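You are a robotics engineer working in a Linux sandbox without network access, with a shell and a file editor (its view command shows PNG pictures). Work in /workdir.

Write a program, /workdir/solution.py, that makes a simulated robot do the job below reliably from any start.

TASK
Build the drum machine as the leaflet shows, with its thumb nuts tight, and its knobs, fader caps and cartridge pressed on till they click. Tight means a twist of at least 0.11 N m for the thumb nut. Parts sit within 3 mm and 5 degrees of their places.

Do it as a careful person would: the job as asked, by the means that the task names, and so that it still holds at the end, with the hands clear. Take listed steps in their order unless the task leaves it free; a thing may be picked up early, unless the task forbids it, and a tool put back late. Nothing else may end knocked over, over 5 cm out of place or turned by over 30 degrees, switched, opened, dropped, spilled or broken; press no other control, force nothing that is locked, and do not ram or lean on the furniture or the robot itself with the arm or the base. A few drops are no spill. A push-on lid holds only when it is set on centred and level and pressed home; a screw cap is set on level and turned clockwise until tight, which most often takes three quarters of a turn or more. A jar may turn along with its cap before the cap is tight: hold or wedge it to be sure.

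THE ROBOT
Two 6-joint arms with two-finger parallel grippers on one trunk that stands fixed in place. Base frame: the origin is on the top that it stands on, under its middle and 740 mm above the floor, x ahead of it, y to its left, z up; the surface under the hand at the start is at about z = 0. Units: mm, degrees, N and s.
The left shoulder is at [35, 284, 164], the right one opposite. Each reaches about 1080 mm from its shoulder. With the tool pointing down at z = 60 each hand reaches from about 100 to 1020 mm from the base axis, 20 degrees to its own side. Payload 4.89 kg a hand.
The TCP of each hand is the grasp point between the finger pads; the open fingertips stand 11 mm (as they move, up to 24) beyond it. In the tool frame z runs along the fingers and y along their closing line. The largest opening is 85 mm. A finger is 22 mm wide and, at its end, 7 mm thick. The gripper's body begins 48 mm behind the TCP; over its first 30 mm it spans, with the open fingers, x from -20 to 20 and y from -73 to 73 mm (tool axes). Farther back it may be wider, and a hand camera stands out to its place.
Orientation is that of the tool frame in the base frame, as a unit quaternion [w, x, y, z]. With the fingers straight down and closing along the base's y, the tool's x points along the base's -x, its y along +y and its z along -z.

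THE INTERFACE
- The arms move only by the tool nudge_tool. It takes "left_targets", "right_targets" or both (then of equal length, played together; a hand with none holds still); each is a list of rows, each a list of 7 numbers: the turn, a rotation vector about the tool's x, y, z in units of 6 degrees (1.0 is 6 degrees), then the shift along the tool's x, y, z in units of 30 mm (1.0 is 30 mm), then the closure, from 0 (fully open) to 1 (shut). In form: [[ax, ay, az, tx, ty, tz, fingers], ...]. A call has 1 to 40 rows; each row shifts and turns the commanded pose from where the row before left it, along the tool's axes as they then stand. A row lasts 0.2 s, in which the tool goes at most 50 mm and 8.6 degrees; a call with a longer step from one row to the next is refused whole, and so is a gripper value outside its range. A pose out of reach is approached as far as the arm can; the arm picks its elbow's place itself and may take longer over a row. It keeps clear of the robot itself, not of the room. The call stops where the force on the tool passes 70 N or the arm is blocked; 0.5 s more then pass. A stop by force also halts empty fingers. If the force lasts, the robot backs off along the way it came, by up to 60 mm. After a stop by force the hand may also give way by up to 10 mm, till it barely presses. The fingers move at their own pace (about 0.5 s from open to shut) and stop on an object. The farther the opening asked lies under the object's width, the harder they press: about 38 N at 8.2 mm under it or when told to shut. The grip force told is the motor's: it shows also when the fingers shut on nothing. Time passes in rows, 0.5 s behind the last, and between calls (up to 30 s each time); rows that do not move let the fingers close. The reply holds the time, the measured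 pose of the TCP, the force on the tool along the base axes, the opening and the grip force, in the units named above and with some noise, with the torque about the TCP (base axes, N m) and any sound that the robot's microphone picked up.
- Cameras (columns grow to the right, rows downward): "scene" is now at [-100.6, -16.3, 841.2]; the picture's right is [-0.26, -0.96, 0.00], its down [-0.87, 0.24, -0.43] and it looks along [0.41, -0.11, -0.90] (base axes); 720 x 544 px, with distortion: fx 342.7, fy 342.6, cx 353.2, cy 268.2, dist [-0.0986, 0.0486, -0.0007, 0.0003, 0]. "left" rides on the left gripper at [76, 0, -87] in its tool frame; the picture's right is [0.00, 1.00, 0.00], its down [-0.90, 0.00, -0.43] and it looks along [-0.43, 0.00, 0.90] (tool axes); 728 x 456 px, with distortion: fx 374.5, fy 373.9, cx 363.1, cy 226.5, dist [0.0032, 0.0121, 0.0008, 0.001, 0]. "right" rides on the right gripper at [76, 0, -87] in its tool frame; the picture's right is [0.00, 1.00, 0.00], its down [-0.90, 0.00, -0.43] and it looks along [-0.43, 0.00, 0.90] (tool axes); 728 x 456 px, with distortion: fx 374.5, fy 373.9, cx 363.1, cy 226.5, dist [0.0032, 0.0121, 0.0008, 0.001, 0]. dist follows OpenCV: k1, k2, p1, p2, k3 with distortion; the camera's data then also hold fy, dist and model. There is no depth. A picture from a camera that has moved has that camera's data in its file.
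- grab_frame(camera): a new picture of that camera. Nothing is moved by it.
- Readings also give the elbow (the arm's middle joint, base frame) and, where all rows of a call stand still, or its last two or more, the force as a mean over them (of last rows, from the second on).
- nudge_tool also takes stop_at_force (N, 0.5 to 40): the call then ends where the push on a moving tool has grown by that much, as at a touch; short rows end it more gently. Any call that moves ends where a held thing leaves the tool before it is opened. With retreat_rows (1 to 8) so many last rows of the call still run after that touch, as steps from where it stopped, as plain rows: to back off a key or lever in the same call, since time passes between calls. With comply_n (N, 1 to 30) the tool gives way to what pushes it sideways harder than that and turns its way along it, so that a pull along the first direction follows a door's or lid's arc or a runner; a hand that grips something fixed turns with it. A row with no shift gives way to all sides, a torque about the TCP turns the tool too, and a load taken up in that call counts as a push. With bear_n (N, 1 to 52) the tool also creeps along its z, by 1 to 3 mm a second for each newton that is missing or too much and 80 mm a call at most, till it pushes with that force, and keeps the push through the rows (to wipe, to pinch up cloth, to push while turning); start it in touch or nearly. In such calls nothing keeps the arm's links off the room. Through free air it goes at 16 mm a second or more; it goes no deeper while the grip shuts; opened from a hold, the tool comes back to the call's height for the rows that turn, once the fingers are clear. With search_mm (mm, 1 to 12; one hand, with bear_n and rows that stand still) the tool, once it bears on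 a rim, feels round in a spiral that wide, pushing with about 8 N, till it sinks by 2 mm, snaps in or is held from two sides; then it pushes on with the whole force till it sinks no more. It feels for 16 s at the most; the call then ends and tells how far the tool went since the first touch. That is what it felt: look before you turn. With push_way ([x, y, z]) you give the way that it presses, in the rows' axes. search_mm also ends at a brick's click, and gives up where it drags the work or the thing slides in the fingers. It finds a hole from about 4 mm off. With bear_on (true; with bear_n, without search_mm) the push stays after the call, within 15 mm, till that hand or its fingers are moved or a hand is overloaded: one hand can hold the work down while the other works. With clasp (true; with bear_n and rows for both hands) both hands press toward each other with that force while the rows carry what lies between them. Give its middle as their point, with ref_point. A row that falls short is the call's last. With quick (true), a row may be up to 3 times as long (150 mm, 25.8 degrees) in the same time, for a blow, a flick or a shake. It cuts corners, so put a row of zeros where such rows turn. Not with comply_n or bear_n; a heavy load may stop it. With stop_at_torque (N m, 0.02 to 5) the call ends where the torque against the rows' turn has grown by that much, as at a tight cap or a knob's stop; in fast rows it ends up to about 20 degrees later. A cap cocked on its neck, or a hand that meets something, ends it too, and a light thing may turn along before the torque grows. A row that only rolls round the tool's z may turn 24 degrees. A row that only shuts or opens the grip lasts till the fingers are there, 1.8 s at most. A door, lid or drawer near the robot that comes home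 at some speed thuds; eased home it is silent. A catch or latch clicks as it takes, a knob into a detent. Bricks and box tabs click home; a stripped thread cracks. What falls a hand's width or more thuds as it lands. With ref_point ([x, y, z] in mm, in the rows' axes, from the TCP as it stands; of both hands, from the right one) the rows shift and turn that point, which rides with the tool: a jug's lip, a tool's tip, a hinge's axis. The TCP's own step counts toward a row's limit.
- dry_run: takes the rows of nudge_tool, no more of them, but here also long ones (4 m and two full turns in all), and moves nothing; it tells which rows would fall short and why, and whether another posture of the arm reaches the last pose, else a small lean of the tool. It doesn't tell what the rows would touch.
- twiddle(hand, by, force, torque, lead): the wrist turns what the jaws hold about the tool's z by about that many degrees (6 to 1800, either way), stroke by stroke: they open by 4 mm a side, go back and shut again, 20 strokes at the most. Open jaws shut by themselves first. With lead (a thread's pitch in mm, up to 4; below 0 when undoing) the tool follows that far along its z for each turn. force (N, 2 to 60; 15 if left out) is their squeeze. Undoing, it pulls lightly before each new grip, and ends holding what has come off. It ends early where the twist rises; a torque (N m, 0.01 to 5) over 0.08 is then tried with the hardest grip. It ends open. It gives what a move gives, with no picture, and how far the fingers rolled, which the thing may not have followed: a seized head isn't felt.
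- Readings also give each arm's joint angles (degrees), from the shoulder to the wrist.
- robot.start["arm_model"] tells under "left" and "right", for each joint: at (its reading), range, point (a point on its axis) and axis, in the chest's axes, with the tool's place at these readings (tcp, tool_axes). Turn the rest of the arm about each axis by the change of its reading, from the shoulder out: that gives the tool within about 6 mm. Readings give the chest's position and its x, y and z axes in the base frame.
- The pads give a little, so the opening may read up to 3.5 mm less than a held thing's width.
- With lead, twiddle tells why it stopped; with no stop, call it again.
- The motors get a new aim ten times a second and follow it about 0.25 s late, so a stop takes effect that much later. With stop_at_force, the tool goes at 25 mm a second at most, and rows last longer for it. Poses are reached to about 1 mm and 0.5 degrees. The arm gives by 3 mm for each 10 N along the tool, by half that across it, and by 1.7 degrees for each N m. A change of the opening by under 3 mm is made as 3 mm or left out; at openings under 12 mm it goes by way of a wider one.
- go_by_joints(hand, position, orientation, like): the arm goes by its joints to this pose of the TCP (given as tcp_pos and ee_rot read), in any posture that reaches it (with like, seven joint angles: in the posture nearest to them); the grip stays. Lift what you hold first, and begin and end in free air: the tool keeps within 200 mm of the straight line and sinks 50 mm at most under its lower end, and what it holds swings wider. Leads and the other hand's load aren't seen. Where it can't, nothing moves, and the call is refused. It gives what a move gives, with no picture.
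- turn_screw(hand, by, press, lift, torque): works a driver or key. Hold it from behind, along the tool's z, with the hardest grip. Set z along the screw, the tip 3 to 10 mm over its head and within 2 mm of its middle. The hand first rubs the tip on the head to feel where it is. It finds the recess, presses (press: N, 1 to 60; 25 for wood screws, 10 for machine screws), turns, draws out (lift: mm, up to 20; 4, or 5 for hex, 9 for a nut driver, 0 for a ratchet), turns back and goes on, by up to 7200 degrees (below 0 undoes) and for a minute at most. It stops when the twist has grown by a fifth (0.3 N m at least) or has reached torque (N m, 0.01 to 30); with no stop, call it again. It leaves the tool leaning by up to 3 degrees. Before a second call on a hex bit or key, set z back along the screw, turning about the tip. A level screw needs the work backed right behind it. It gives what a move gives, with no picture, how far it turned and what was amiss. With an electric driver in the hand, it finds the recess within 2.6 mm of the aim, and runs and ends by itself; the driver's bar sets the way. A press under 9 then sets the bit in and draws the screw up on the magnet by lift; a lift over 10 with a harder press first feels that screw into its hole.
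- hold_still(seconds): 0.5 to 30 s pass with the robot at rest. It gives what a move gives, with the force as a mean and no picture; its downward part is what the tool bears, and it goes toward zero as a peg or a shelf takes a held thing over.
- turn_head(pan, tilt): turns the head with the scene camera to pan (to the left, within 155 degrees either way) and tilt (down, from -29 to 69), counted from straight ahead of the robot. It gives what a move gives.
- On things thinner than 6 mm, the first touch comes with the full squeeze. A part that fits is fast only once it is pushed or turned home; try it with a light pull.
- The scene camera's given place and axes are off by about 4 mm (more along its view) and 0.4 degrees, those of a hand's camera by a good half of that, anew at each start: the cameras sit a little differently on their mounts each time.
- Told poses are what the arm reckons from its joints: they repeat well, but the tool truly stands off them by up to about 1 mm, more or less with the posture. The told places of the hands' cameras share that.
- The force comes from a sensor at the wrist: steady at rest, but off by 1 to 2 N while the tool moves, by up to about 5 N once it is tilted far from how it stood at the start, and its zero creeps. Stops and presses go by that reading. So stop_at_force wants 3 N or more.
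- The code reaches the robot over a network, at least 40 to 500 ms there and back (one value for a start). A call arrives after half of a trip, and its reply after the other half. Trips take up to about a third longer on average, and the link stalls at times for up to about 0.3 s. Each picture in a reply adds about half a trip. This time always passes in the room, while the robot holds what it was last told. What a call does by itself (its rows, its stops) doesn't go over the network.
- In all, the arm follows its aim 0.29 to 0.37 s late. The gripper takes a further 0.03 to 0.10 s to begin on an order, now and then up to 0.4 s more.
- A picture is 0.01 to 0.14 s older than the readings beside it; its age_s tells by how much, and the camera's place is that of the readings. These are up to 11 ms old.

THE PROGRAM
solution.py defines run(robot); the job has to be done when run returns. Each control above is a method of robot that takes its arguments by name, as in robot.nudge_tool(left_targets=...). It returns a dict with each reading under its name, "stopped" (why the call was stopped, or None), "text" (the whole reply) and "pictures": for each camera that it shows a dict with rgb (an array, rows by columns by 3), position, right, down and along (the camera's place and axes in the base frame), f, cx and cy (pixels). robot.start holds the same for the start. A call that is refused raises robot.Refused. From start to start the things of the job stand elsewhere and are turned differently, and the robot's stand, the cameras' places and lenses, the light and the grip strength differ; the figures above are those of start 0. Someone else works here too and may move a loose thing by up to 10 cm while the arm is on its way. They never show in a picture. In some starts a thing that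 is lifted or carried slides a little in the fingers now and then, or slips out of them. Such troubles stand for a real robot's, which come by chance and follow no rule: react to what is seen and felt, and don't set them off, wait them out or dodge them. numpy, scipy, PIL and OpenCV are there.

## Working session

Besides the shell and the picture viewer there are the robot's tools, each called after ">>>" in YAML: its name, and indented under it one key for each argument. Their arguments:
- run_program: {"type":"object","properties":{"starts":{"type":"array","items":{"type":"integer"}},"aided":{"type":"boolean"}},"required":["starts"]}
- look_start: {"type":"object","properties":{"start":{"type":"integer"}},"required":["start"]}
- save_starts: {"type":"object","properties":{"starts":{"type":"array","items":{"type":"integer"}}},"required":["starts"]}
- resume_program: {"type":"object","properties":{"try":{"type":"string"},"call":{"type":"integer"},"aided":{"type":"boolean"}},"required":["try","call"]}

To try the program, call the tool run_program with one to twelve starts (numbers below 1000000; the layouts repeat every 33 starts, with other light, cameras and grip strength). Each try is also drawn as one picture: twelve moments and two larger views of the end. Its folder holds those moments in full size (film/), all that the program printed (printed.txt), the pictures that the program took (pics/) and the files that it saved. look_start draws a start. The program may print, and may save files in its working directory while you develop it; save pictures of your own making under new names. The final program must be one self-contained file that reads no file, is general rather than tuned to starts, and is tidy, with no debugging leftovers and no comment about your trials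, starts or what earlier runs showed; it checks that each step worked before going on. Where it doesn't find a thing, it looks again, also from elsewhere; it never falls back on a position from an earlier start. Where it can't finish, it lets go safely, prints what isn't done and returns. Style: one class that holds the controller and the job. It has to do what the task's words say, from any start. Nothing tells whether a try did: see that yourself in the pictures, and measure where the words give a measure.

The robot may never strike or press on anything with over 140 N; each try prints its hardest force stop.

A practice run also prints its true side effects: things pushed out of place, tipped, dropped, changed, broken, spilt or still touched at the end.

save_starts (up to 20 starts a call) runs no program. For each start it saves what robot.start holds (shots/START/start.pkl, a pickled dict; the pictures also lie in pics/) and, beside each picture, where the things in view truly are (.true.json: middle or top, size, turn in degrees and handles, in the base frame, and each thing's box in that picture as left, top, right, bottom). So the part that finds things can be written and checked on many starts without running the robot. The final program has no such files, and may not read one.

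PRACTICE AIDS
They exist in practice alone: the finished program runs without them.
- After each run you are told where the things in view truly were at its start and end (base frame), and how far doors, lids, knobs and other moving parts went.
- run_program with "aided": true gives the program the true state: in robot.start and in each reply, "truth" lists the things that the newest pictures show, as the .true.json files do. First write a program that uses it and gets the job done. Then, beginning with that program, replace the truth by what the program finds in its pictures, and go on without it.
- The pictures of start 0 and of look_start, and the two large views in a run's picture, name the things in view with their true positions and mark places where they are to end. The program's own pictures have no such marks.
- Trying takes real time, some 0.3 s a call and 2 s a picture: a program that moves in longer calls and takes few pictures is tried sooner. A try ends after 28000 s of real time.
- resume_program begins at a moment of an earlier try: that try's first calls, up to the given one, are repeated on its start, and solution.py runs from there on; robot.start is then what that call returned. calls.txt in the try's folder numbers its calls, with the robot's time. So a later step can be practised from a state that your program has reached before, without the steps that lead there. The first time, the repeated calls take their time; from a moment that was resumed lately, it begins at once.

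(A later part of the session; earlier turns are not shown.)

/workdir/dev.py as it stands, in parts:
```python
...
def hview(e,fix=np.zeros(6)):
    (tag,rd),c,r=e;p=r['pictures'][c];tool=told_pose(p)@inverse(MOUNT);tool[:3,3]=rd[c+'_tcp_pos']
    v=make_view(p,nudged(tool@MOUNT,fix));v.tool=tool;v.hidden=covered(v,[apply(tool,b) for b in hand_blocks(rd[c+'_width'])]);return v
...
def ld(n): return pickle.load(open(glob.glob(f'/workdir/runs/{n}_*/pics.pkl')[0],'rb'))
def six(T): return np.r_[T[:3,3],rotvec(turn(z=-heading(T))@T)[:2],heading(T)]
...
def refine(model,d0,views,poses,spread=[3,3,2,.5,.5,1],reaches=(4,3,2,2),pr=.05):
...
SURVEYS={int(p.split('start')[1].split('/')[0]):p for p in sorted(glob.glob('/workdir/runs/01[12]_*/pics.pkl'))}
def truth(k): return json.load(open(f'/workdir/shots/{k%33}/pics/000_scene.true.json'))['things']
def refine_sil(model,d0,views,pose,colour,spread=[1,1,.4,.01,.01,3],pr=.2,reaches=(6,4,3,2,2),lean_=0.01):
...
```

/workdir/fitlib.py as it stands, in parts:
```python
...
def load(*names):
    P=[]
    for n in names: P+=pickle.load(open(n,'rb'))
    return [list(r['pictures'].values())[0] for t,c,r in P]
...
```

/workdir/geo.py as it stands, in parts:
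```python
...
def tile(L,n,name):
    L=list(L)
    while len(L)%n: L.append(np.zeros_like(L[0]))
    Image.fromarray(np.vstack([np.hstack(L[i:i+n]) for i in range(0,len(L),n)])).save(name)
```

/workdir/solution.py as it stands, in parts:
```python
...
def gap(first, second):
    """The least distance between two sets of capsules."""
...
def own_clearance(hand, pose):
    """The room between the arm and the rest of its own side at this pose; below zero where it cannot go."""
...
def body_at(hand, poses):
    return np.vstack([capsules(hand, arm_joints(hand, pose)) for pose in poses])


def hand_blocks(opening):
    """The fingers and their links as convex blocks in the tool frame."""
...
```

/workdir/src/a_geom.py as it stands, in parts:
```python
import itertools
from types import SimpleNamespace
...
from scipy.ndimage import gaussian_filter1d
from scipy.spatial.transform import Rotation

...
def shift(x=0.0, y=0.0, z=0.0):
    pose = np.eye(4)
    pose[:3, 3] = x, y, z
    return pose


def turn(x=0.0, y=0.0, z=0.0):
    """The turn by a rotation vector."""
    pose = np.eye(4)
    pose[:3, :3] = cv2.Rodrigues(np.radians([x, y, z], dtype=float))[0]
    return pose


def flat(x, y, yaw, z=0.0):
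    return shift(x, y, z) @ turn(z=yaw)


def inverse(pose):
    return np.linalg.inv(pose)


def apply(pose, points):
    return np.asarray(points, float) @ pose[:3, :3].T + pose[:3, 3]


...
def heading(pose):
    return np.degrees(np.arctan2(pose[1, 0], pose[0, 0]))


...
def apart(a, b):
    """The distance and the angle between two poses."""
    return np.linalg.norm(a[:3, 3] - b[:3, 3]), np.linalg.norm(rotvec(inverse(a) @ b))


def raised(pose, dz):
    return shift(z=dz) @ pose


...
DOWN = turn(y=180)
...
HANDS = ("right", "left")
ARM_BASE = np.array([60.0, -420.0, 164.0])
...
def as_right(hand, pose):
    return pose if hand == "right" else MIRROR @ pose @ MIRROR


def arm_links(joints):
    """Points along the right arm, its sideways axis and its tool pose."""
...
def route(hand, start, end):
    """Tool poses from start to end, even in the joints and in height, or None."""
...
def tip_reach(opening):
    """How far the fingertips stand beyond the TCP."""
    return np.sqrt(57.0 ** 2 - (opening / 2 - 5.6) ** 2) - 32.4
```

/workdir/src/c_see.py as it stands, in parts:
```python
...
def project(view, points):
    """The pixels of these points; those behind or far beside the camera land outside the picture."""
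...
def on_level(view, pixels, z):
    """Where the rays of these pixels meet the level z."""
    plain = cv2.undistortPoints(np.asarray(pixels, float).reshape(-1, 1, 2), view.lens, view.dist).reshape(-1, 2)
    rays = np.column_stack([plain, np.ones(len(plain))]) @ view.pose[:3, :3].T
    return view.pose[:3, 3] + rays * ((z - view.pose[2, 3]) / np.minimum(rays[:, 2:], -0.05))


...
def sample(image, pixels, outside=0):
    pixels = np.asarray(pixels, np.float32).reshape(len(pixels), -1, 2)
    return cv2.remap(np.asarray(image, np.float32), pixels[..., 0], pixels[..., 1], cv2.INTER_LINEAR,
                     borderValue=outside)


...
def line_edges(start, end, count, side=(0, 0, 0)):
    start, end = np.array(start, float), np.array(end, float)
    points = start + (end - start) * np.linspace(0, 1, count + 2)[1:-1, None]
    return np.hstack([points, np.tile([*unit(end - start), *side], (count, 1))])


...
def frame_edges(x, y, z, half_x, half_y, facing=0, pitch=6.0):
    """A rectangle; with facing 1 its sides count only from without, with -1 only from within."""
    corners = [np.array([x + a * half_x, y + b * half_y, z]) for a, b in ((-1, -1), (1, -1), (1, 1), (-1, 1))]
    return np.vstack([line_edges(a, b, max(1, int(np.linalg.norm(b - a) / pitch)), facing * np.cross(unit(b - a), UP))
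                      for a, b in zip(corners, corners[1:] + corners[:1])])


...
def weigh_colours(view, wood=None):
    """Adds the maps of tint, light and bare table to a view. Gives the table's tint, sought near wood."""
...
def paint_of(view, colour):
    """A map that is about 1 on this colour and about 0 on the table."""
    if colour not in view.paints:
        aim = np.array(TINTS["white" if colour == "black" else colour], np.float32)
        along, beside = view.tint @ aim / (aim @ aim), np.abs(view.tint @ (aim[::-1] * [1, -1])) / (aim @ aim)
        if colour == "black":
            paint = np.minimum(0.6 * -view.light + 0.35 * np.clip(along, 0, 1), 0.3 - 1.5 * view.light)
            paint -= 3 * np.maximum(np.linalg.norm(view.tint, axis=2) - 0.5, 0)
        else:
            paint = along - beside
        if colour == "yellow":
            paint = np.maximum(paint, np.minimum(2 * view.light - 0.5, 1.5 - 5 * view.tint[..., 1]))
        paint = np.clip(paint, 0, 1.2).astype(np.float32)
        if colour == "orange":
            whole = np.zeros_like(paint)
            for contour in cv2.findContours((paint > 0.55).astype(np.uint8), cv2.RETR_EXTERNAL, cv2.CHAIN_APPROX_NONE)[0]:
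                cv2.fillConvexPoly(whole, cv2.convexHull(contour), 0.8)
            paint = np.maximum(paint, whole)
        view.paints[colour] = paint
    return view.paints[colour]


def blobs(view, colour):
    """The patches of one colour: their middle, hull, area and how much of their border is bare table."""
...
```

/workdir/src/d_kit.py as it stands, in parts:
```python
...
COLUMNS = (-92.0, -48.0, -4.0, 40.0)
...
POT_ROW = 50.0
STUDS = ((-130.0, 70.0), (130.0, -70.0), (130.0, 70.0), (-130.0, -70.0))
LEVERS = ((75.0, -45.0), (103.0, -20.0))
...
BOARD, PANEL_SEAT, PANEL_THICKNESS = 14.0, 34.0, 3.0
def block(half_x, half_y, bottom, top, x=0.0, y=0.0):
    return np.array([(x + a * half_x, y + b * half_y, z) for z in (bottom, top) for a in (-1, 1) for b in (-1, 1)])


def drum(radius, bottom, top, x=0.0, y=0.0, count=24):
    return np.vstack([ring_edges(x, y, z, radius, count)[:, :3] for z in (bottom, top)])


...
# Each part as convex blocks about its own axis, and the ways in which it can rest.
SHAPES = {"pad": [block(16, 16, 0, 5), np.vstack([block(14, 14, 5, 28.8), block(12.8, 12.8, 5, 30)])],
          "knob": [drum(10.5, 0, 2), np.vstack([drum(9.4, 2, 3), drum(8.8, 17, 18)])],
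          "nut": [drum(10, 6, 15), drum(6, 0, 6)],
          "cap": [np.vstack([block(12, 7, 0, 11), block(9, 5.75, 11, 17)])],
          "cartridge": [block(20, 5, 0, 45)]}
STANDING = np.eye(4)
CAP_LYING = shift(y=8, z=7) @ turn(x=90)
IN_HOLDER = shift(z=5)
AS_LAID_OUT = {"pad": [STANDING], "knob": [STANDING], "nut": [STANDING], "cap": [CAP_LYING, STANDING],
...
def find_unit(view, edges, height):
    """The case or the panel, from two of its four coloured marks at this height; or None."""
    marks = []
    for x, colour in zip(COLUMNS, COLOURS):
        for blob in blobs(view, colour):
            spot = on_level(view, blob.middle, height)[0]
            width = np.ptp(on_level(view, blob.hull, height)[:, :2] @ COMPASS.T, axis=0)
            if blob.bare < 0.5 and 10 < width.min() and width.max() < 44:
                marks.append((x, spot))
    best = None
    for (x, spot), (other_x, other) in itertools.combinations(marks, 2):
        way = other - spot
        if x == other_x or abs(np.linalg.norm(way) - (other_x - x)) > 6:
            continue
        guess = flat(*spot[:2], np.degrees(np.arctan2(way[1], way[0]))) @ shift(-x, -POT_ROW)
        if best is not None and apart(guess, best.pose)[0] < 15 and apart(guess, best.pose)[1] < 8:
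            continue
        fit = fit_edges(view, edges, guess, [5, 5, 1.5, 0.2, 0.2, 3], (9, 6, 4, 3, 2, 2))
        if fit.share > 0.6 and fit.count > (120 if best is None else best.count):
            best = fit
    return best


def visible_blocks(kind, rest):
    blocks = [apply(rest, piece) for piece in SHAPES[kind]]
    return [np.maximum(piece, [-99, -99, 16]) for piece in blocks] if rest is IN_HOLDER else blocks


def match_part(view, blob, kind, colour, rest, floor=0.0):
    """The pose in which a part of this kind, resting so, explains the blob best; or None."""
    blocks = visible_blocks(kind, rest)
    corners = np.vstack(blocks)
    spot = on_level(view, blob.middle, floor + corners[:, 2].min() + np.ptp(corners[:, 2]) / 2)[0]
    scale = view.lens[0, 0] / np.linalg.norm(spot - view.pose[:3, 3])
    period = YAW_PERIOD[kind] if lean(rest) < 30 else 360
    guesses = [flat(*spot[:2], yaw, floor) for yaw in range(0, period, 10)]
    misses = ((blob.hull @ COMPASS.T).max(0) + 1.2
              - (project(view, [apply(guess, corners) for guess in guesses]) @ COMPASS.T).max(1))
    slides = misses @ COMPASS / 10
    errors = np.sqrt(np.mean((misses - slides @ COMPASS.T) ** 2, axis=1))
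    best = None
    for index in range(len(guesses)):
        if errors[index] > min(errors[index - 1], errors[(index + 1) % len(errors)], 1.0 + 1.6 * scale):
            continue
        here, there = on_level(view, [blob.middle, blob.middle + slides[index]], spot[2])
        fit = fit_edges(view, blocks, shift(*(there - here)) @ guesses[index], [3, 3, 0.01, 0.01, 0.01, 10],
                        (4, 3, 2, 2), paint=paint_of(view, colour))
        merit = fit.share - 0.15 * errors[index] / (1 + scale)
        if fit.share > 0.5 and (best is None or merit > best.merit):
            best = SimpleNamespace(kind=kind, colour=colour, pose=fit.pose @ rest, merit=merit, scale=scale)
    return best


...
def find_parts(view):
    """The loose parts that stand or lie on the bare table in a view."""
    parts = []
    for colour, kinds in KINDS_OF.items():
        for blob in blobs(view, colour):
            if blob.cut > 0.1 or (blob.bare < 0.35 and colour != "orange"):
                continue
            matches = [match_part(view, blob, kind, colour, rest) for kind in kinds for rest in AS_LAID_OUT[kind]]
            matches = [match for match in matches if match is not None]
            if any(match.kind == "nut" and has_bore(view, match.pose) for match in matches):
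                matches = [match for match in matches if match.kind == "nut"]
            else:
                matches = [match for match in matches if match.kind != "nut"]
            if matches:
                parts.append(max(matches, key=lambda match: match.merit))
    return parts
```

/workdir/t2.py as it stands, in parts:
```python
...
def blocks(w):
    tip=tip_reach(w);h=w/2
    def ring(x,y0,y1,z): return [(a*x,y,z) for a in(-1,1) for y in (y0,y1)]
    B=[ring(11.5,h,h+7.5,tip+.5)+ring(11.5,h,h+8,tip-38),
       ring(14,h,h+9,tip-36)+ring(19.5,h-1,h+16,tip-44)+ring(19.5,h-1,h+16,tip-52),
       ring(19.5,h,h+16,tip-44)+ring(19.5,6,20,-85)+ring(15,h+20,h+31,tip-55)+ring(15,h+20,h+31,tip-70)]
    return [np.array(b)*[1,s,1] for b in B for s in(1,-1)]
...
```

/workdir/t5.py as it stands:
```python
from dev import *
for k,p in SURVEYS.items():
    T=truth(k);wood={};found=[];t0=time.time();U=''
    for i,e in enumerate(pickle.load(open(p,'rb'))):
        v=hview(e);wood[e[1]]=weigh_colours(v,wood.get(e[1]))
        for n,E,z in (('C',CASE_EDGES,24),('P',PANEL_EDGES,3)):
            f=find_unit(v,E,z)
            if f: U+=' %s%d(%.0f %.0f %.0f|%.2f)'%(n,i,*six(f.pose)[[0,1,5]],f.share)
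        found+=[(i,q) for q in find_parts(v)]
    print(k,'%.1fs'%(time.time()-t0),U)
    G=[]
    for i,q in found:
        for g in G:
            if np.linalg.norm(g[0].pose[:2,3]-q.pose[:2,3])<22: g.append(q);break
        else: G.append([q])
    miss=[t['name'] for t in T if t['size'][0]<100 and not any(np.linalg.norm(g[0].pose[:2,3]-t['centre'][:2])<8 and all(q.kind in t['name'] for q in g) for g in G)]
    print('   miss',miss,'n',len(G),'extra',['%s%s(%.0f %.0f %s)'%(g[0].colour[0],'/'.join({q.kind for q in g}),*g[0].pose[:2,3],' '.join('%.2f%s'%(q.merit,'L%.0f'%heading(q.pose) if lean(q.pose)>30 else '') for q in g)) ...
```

View /workdir/view/a.png

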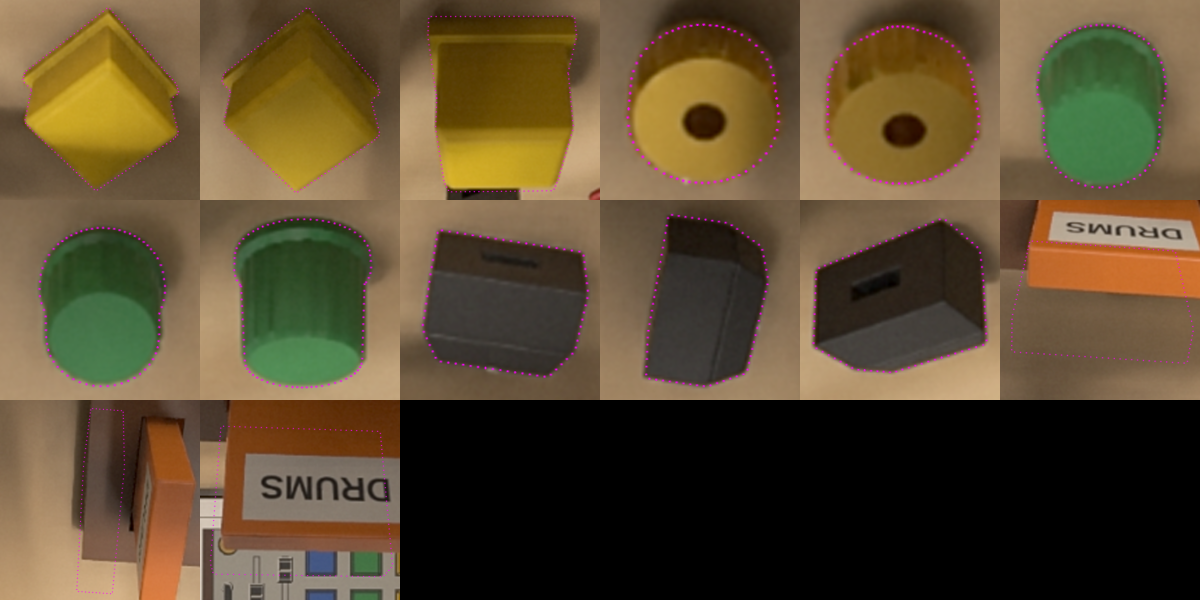

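```bash
cd /workdir && python3 - <<'EOF'
s=open('src/d_kit.py').read()
s=s.replace("block(16, 16, 0, 5), np.vstack([block(14, 14, 5, 28.8), block(12.8, 12.8, 5, 30)])","block(16, 16, 0, 5.3), np.vstack([block(14, 14, 5, 27.2), block(12.6, 12.6, 6, 30)])")
s=s.replace("np.vstack([drum(9.4, 2, 3), drum(8.8, 17, 18)])","np.vstack([drum(9.5, 2, 3)[:24], drum(8.6, 17, 18)[24:]])")
s=s.replace("drum(10, 6, 15), drum(6, 0, 6)","drum(9.8, 6.8, 15), drum(5.5, 0, 6.8)")
s=s.replace("block(12, 7, 0, 11), block(9, 5.75, 11, 17)","block(12, 7, 0, 10.4), block(9, 6, 11, 16.6)")
open('src/d_kit.py','w').write(s)
EOF
cat > t6.py <<'EOF'
from dev import *
P=ld('005');fr=np.array([-0.11,1.08,-2.83,0.06,-0.3,0.35])
V=[hview(P[i],fr) for i in (24,25,26)];[weigh_colours(v) for v in V]
b=max(blobs(V[0],'orange'),key=lambda b:b.area);s=on_level(V[0],b.middle,33)[0];print(s)
L=refine_sil(lambda d:[block(d['l'],d['w'],d['z'],d['h'])],dict(l=20,w=5,z=16,h=50),V,flat(*s[:2],-90),'orange',lean_=5,reaches=(16,10,6,4,3,2,2),pr=.05)
EOF
python3 t6.py
```

```text
[ 442.18 -254.62   33.  ]
{'l': 20.87, 'w': 5.73, 'z': 13.13, 'h': 45.82} [-0.55  0.17 -2.59 -0.   -4.77  0.   -4.76] 0.37 [ 0.29  0.21 -0.5 ]
```

```bash
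cd /workdir && cat >> t6.py <<'EOF'
L+=refine_sil(lambda d:[block(d['l'],d['w'],d['z'],d['h'])],dict(l=20,w=5,z=15,h=48),V,flat(441,-257,-93)@turn(x=-3),'orange',lean_=5,reaches=(10,6,4,4,4,3,3,3,2,2),pr=.05)
tile(L,6,'view/a.png')
EOF
python3 t6.py | tail -1
```

```text
{'l': 20.79, 'w': 5.75, 'z': 13.21, 'h': 45.76} [-0.56 -2.09 -1.65 -0.   -1.8   0.   -1.59] 0.37 [ 0.35  0.1  -0.45]
```

View /workdir/view/a.png

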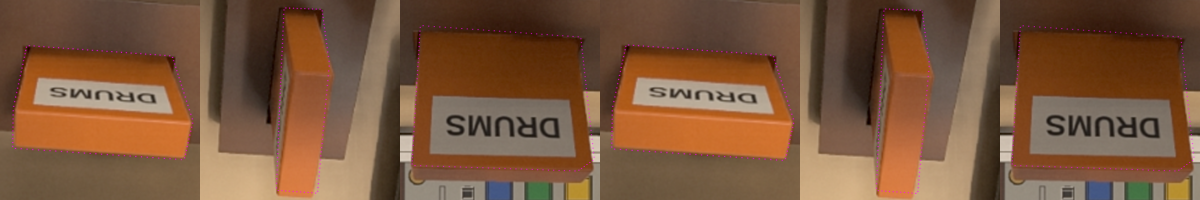

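```bash
cd /workdir && python3 - <<'EOF'
s=open('src/c_see.py').read()
s=s.replace("""        if colour == "orange":
            whole""","""        if colour == "orange":
            paint *= np.clip(2.0 + 2.0 * view.light, 0, 1)
            whole""")
open('src/c_see.py','w').write(s)
EOF
python3 t6.py | tail -2; python3 - <<'EOF'
from dev import *
P=ld('005');fr=np.array([-0.11,1.08,-2.83,0.06,-0.3,0.35])
V=[hview(P[i],fr) for i in (24,25,26)]
def m(d):
    return np.vstack([frame_edges(0,0,d['h'],d['l'],d['w'],0,2.1)[[0,2,4,6,8,10,12,14,16,19,20,21,23,25,27,29,31,33,35,37,39,42,43,44]] if 0 else np.vstack([line_edges((-d['l'],s*d['w'],d['h']),(d['l'],s*d['w'],d['h']),14) for s in(1,-1)]+[line_edges((s*d['l'],-d['w'],d['h']),(s*d['l'],d['w'],d['h']),5) for s in(1,-1)])]+[line_edges((a*d['l'],-d['w'],20),(a*d['l'],-d['w'],d['h']),8) for a in(1,-1)]+[np.vstack([line_edges((-d['ll'],-d['w'],z),(d['ll'],-d['w'],z),10,(0,-1,0)) for z in (d['z0'],d['z1'])]+[line_edges((a*d['ll'],-d['w'],d['z0']),(a*d['ll'],-d['w'],d['z1']),5,(0,-1,0)) for a in (1,-1)])])
T=flat(439,-259,-94.7)@turn(x=-4)
d,Ts=refine(m,dict(h=48,l=20,w=5,ll=16,z0=31,z1=44),V,[T]*3,spread=[1,1,.3,1,.1,1],reaches=(8,6,4,3,2,2));print([six(t) for t in Ts])
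EOF
```

```text
{'l': 20.37, 'w': 5.92, 'z': 14.96, 'h': 46.23} [-0.65 -0.38 -3.21 -0.   -4.83 -0.   -4.38] 0.37 [ 0.48  0.2  -0.68]
{'l': 20.34, 'w': 5.95, 'z': 14.94, 'h': 46.13} [-0.63 -2.53 -2.11 -0.   -1.84 -0.   -1.44] 0.33 [ 0.46  0.21 -0.67]
{'h': 46.59, 'l': 20.0, 'w': 6.11, 'll': 15.78, 'z0': 32.91, 'z1': 46.6} 0.15050871602599358
[array([ 439.25, -259.04,   -0.03,   -3.24,    0.01,  -94.6 ]), array([ 438.84, -257.81,    0.12,   -3.55,    0.05,  -93.82]), array([ 438.55, -259.11,   -0.05,   -3.4 ,   -0.01,  -94.8 ])]
```

```bash
cd /workdir
python3 - <<'EOF'
s=open('src/d_kit.py').read()
s=s.replace("block(20, 5, 0, 45)","block(20, 5.9, 0, 42)").replace("IN_HOLDER = shift(z=5)","IN_HOLDER = shift(z=4.3)").replace("[-99, -99, 16]","[-99, -99, 15]")
s=s.replace("[3, 3, 0.01, 0.01, 0.01, 10],\n                        (4, 3, 2, 2), paint","[3, 3, 0.01, tipping, 0.01, 10],\n                        (4, 3, 2, 2), paint")
s=s.replace("    best = None\n    for index in range(len(guesses)):","    best, tipping = None, 3.0 if rest is IN_HOLDER else 0.01\n    for index in range(len(guesses)):")
s=s.replace("min(errors[index - 1], errors[(index + 1) % len(errors)], 1.0 + 1.6 * scale)","min(errors[index - 1], errors[(index + 1) % len(errors)], 1.0 + 1.8 * scale)")
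s=s.replace("""            if blob.cut > 0.1 or (blob.bare < 0.35 and colour != "orange"):""","""            if blob.cut > 0.1 or blob.bare < {"orange": 0.0, "black": 0.6}.get(colour, 0.35):""")
open('src/d_kit.py','w').write(s)
EOF
cat > src/e_room.py <<'EOF'


# ---------------------------------------------------------------- the room, as a map of heights

CELL, MAP_CORNER, MAP_SIZE = 2.0, np.array([-160.0, -1100.0]), (880, 480)
MAP_POINTS = np.dstack([*np.meshgrid(MAP_CORNER[0] + CELL * np.arange(MAP_SIZE[1]),
                                     MAP_CORNER[1] + CELL * np.arange(MAP_SIZE[0])), np.zeros(MAP_SIZE)])
HANDLES = [block(6, 34, 0, 36, x) for x in (-131, 131)]
PANEL_BLOCKS = [block(145, 85, 0, PANEL_THICKNESS)] + HANDLES
CASE_BLOCKS = ([block(155, 85, 0, 34)] + [drum(3, 34, 50, x, y, 8) for x, y in STUDS + tuple((x, POT_ROW) for x in COLUMNS)]
               + [block(1.5, 4, 34, 49, x, y) for x, y in LEVERS])
HOLDER_BLOCK = block(40, 27, -5, 12)


def cells(points):
    return (np.asarray(points)[..., :2] - MAP_CORNER) / CELL


def bare_table(view):
    """The cells of the map that this view shows as bare table."""
    pixels = project(view, MAP_POINTS[::2, ::2])
    sure = cv2.erode(view.table.astype(np.uint8), np.ones((3, 3), np.uint8))
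    return cv2.resize(sample(sure, pixels), MAP_SIZE[::-1], interpolation=cv2.INTER_NEAREST) > 0.9


def stamp(heights, blocks):
    for corners in blocks:
        mask = np.zeros(MAP_SIZE, np.uint8)
        cv2.fillConvexPoly(mask, cv2.convexHull(np.round(cells(corners) * 16).astype(np.int32)), 1, shift=4)
        heights[mask > 0] = np.maximum(heights[mask > 0], corners[:, 2].max())
    return heights


def spread_out(heights, margin):
    size = 2 * int(margin / CELL) + 1
    return cv2.dilate(heights, cv2.getStructuringElement(cv2.MORPH_ELLIPSE, (size, size)))


def map_room(bare, blocks):
    """Heights with a narrow and a wide margin. What is neither table nor known may rise steeply away from the robot."""
    x, y = MAP_POINTS[..., 0], MAP_POINTS[..., 1]
    known = bare | (x < 130) | (np.hypot(x - ARM_BASE[0], np.abs(y) + ARM_BASE[1]) < 130)
    unknown = cv2.morphologyEx((~known).astype(np.uint8), cv2.MORPH_OPEN, np.ones((19, 19), np.uint8)) > 0
    run = x - np.maximum.accumulate(np.where(unknown, -1e3, x), axis=1)
    heights = stamp(np.where(unknown, np.minimum(10 + 1.7 * run, 280), 0).astype(np.float32), blocks)
    return SimpleNamespace(tight=spread_out(heights, 2), wide=spread_out(heights, 8), bare=bare)


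def filled(blocks, count=5):
    """Points along all the edges and diagonals of these blocks."""
    along = np.linspace(0, 1, count)[:, None]
    return np.unique(np.vstack([a + along * (b - a) for corners in blocks
                                for a, b in itertools.combinations(corners, 2)]).round(1), axis=0)


@functools.cache
def hand_points(opening):
    body = [drum(42, z, z - 20, count=16) for z in (-75, -115, -155, -195, -235)] + [drum(55, -270, -300, count=16)]
    return np.vstack([filled(hand_blocks(opening) + [block(25, 24, -118, -72, 80)])] + body)


def crowding(room, points):
    """The cost of bringing these points down to where they are."""
    spots, z = cells(points)[:, None], points[:, 2]
    tight, wide = sample(room.tight, spots, 280)[:, 0], sample(room.wide, spots, 280)[:, 0]
    return 6 * max(0.0, (tight - z).max()) + 0.5 * max(0.0, (wide + 6 * (z > 25) - z).max())


# ---------------------------------------------------------------- ways through the air

PARKS = {hand: [as_right(hand, arm_links([pan, -25, 65, 40, 90, pan]).tool) for pan in (25, -10, 55, -45)]
         for hand in HANDS}
PARKED_BODIES = {hand: [body_at(hand, [pose]) for pose in PARKS[hand]] for hand in HANDS}


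def other_hand(hand):
    return HANDS[1 - HANDS.index(hand)]


def reach_cost(hand, poses, margin):
    """The cost of these poses for the arm, with the other one parked as best it can be."""
    own = min(own_clearance(hand, pose) for pose in poses)
    if own < margin:
        return np.inf
    body = body_at(hand, poses)
    other = max(gap(body, parked) for parked in PARKED_BODIES[other_hand(hand)])
    return max(0.0, 25 - own) + max(0.0, 20 - other) if other >= margin else np.inf


def way_through_air(hand, start, goal, room, opening):
    """Poses from start to goal: straight if that is clear, else swung about the arm's base, else higher."""
    swung = route(hand, start, goal)
    if swung is None:
        return [goal]
    along = np.linspace(0, 1, len(swung) + 1)[1:]
    straight = start[:3, 3] + along[:, None] * (goal[:3, 3] - start[:3, 3])
    best = None
    for rise, swing in itertools.product((0, 70), (0, 0.5, 1, 1.5)):
        poses = [shift(*(1 - swing) * (point - pose[:3, 3])) @ raised(pose, rise * min(1, 4 * np.sin(np.pi * t)))
                 for pose, point, t in zip(swung, straight, along)]
        cost = max((3 * max(0, 15 - own_clearance(hand, pose)) + crowding(room, apply(raised(pose, -35), hand_points(opening)))
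                    for pose in poses[:-1]), default=0)
        if best is None or cost < best[0] - 3:
            best = cost, poses
        if cost < 3:
            break
    return best[1]


# ---------------------------------------------------------------- grips
# For each kind: its width across each axis it can be taken by, the height of the point to hold, how far the
# fingertips go past that point, and how near they may come to the part's foot.

GRIPS = {"pad": SimpleNamespace(widths={0: 28, 1: 28}, middle=24, past=6, foot=13, period=90),
         "knob": SimpleNamespace(widths={0: 18}, middle=11, past=6.5, foot=3.5, period=20),
         "nut": SimpleNamespace(widths={0: 20}, middle=11, past=6, foot=3, period=20),
         "cap": SimpleNamespace(widths={0: 24, 1: 14}, middle=7, past=4, foot=2.5, period=180),
         "cartridge": SimpleNamespace(widths={1: 12}, middle=33, past=9, foot=22, period=180)}


def alike(kind, pose):
    """The poses in which a part of this kind looks the same."""
    return [pose @ turn(z=yaw) for yaw in range(0, 360, GRIPS[kind].period)]


def nearest_alike(kind, pose, other):
    if kind in ("knob", "nut"):
        return pose @ turn(z=heading(inverse(pose) @ other))
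    return min(alike(kind, pose), key=lambda twin: apart(twin, other)[1])


def upright_grips(kind):
    """The ways to hold a standing part: the tool's pose in its frame, the width there and the tool's tilt."""
    rule = GRIPS[kind]
    for tilt in (0, -12, 12, -24, 24, -36):
        angle = np.radians(abs(tilt))
        past = min(rule.past, (rule.middle - rule.foot - 11 * np.sin(angle)) / np.cos(angle))
        for axis, width in list(rule.widths.items())[:1 if kind == "pad" else 2]:
            for yaw in range(0, 360, rule.period):
                pose = (flat(0, 0, yaw + 90 * (1 - axis), rule.middle) @ DOWN @ turn(y=tilt)
                        @ shift(z=past - tip_reach(width)))
                yield SimpleNamespace(pose=pose, width=width, tilt=tilt)
EOF
sed -i 's/^import itertools/import functools\nimport itertools/' src/a_geom.py
sed -i 's/^from scipy.spatial.transform/from scipy.optimize import least_squares\nfrom scipy.spatial.transform/' src/a_geom.py
cat > t7.py <<'EOF'
from dev import *
L=[]
for k in (0,12,5,19):
    bare=np.zeros(MAP_SIZE,bool);B=[];t0=time.time()
    for e in pickle.load(open(SURVEYS[k],'rb')):
        v=hview(e);weigh_colours(v);bare|=bare_table(v)
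        for q in find_parts(v): B+=[apply(q.pose,b) for b in SHAPES[q.kind]+([HOLDER_BLOCK] if q.kind=='cartridge' else [])]
    T=truth(k);c=T[0];B+=[apply(flat(*c['centre'][:2],c['yaw']),b) for b in CASE_BLOCKS]
    c=[t for t in T if 'panel' in t['name']][0];B+=[apply(flat(*c['centre'][:2],c['yaw']),b) for b in PANEL_BLOCKS]
    t1=time.time();bare|=spread_out(stamp(np.zeros(MAP_SIZE,np.float32),B),10)>0;room=map_room(bare,B);print(t1-t0,time.time()-t1)
    im=cv2.applyColorMap((np.sqrt(room.tight/280)*255).astype(np.uint8),cv2.COLORMAP_JET)[...,::-1]
    L.append(cv2.resize(np.ascontiguousarray(im.transpose(1,0,2)[::-1,::-1]),None,fx=.7,fy=.7,interpolation=cv2.INTER_AREA))
tile(L,2,'view/a.png')
print((flat(0,0,0)@DOWN@turn(y=20))[:3,:3])
EOF
python3 t7.py
```

```text
1.194793462753296 0.09159183502197266
1.3508360385894775 0.09582710266113281
1.4745516777038574 0.09756851196289062
1.2663297653198242 0.08948588371276855
[[-0.94  0.   -0.34]
 [ 0.    1.    0.  ]
 [ 0.34  0.   -0.94]]
```

```bash
cd /workdir; ls; wc -l src/*.py; cat src/a_geom.py
```

```text
dev.py
fing.pkl
fitlib.py
geo.py
lib0.py
lib1.py
m1.py
m2.py
m3.py
m4.py
m5.py
m6.py
m7.py
m7b.py
mounts.pkl
pics
runs
shots
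solution.py
src
start0
t1.py
t2.py
t3.py
t4.py
t5.py
t6.py
t7.py
view
  160 src/a_geom.py
   59 src/b_body.py
  225 src/c_see.py
  133 src/d_kit.py
  142 src/e_room.py
  719 total
import functools
import itertools
from types import SimpleNamespace

import cv2
import numpy as np
from scipy.ndimage import gaussian_filter1d
from scipy.optimize import least_squares
from scipy.spatial.transform import Rotation


# ---------------------------------------------------------------- poses (4 x 4, mm and degrees)

def shift(x=0.0, y=0.0, z=0.0):
    pose = np.eye(4)
    pose[:3, 3] = x, y, z
    return pose


def turn(x=0.0, y=0.0, z=0.0):
    """The turn by a rotation vector."""
    pose = np.eye(4)
    pose[:3, :3] = cv2.Rodrigues(np.radians([x, y, z], dtype=float))[0]
    return pose


def flat(x, y, yaw, z=0.0):
    return shift(x, y, z) @ turn(z=yaw)


def inverse(pose):
    return np.linalg.inv(pose)


def apply(pose, points):
    return np.asarray(points, float) @ pose[:3, :3].T + pose[:3, 3]


def rotvec(pose):
    return Rotation.from_matrix(pose[:3, :3]).as_rotvec(degrees=True)


def heading(pose):
    return np.degrees(np.arctan2(pose[1, 0], pose[0, 0]))


def lean(pose):
    """The angle between the pose's z axis and the vertical."""
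    return np.degrees(np.arccos(min(1.0, abs(pose[2, 2]))))


def apart(a, b):
    """The distance and the angle between two poses."""
    return np.linalg.norm(a[:3, 3] - b[:3, 3]), np.linalg.norm(rotvec(inverse(a) @ b))


def raised(pose, dz):
    return shift(z=dz) @ pose


def at_height(pose, z):
    return raised(pose, z - pose[2, 3])


def unit(v):
    return v / (np.linalg.norm(v, axis=-1, keepdims=True) + 1e-12)


def wrap(angle):
    return (angle + 180.0) % 360.0 - 180.0


DOWN = turn(y=180)


# ---------------------------------------------------------------- the arms
# The left arm mirrors the right one, so all of this is worked out for the right arm.

HANDS = ("right", "left")
ARM_BASE = np.array([60.0, -420.0, 164.0])
UPPER_ARM, FOREARM, WRIST_SIDE, WRIST_LINK, TOOL_LENGTH = 425.0, 392.0, 134.0, 100.0, 242.0
JOINT_RANGE = np.array([[-168, 168], [-93, 110], [12, 162], [-64, 271], [20, 160], [-171, 171]])
MIRROR = np.diag([1.0, -1.0, 1.0, 1.0])
UP = np.array([0.0, 0.0, 1.0])


def as_right(hand, pose):
    return pose if hand == "right" else MIRROR @ pose @ MIRROR


def arm_links(joints):
    """Points along the right arm, its sideways axis and its tool pose."""
    pan, lift, elbow, pitch, swing, roll = np.radians(joints)
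    ahead, side = np.array([np.cos(pan), np.sin(pan), 0]), np.array([-np.sin(pan), np.cos(pan), 0])

    def along(angle):
        return np.sin(angle) * ahead + np.cos(angle) * UP

    bend = ARM_BASE + UPPER_ARM * along(lift)
    wrist = bend + FOREARM * along(lift + elbow)
    link = along(lift + elbow - pitch + np.pi / 2)
    centre = wrist + WRIST_SIDE * side + WRIST_LINK * link
    z = np.sin(swing) * np.cross(side, link) + np.cos(swing) * side
    x = -np.cos(roll) * link - np.sin(roll) * np.cross(z, link)
    tool = np.eye(4)
    tool[:3] = np.column_stack([x, np.cross(z, x), z, centre + TOOL_LENGTH * z])
    return SimpleNamespace(bend=bend, wrist=wrist, link=link, centre=centre, side=side, tool=tool)


def arm_joints(hand, pose):
    """The joint angles (elbow up) that give this tool pose, or None."""
    pose = as_right(hand, pose)
    x, z = pose[:3, 0], pose[:3, 2]
    centre = pose[:3, 3] - TOOL_LENGTH * z - ARM_BASE
    radius = np.hypot(centre[0], centre[1])
    if radius < WRIST_SIDE + 10:
        return None
    pan = np.arctan2(centre[1], centre[0]) - np.arcsin(WRIST_SIDE / radius)
    ahead, side = np.array([np.cos(pan), np.sin(pan), 0]), np.array([-np.sin(pan), np.cos(pan), 0])
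    link = unit(np.cross(z, side))
    wrist = centre - WRIST_LINK * link
    out, up = wrist @ ahead, wrist[2]
    cosine = (out ** 2 + up ** 2 - UPPER_ARM ** 2 - FOREARM ** 2) / (2 * UPPER_ARM * FOREARM)
    if abs(cosine) > 1:
        return None
    elbow = np.arccos(cosine)
    lift = np.arctan2(out, up) - np.arctan2(FOREARM * np.sin(elbow), UPPER_ARM + FOREARM * cosine)
    pitch = lift + elbow + np.arctan2(link[2], link @ ahead)
    roll = np.arctan2(-x @ np.cross(z, link), -x @ link)
    return np.degrees([pan, lift, elbow, pitch, np.arccos(z @ side), roll])


def route(hand, start, end):
    """Tool poses from start to end, even in the joints and in height, or None."""
    first, last = arm_joints(hand, start), arm_joints(hand, end)
    if first is None or last is None:
        return None
    count = int(max(apart(start, end)[0] / 80, np.abs(last - first).max() / 40, abs(last[0] - first[0]) / 10)) + 1
    return [at_height(as_right(hand, arm_links(first + t * (last - first)).tool),
                      start[2, 3] + t * (end[2, 3] - start[2, 3]))
            for t in np.linspace(0, 1, count + 1)[1:]]


def rows_along(start, poses, opening, step, angle):
    """The rows of nudge_tool that lead from start through the poses."""
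    rows, closure = [], float(np.clip(1 - opening / 85.0, 0, 1))
    for pose in poses:
        spin = rotvec(inverse(start) @ pose)
        count = int(max(apart(start, pose)[0] / step, np.linalg.norm(spin) / angle)) + 1
        stride = (pose[:3, 3] - start[:3, 3]) / count
        for i in range(count):
            axes = (start @ turn(*spin * i / count))[:3, :3]
            rows.append([*map(float, spin / count / 6), *map(float, axes.T @ stride / 30), closure])
        start = pose
    return rows


def tip_reach(opening):
    """How far the fingertips stand beyond the TCP."""
    return np.sqrt(57.0 ** 2 - (opening / 2 - 5.6) ** 2) - 32.4
```

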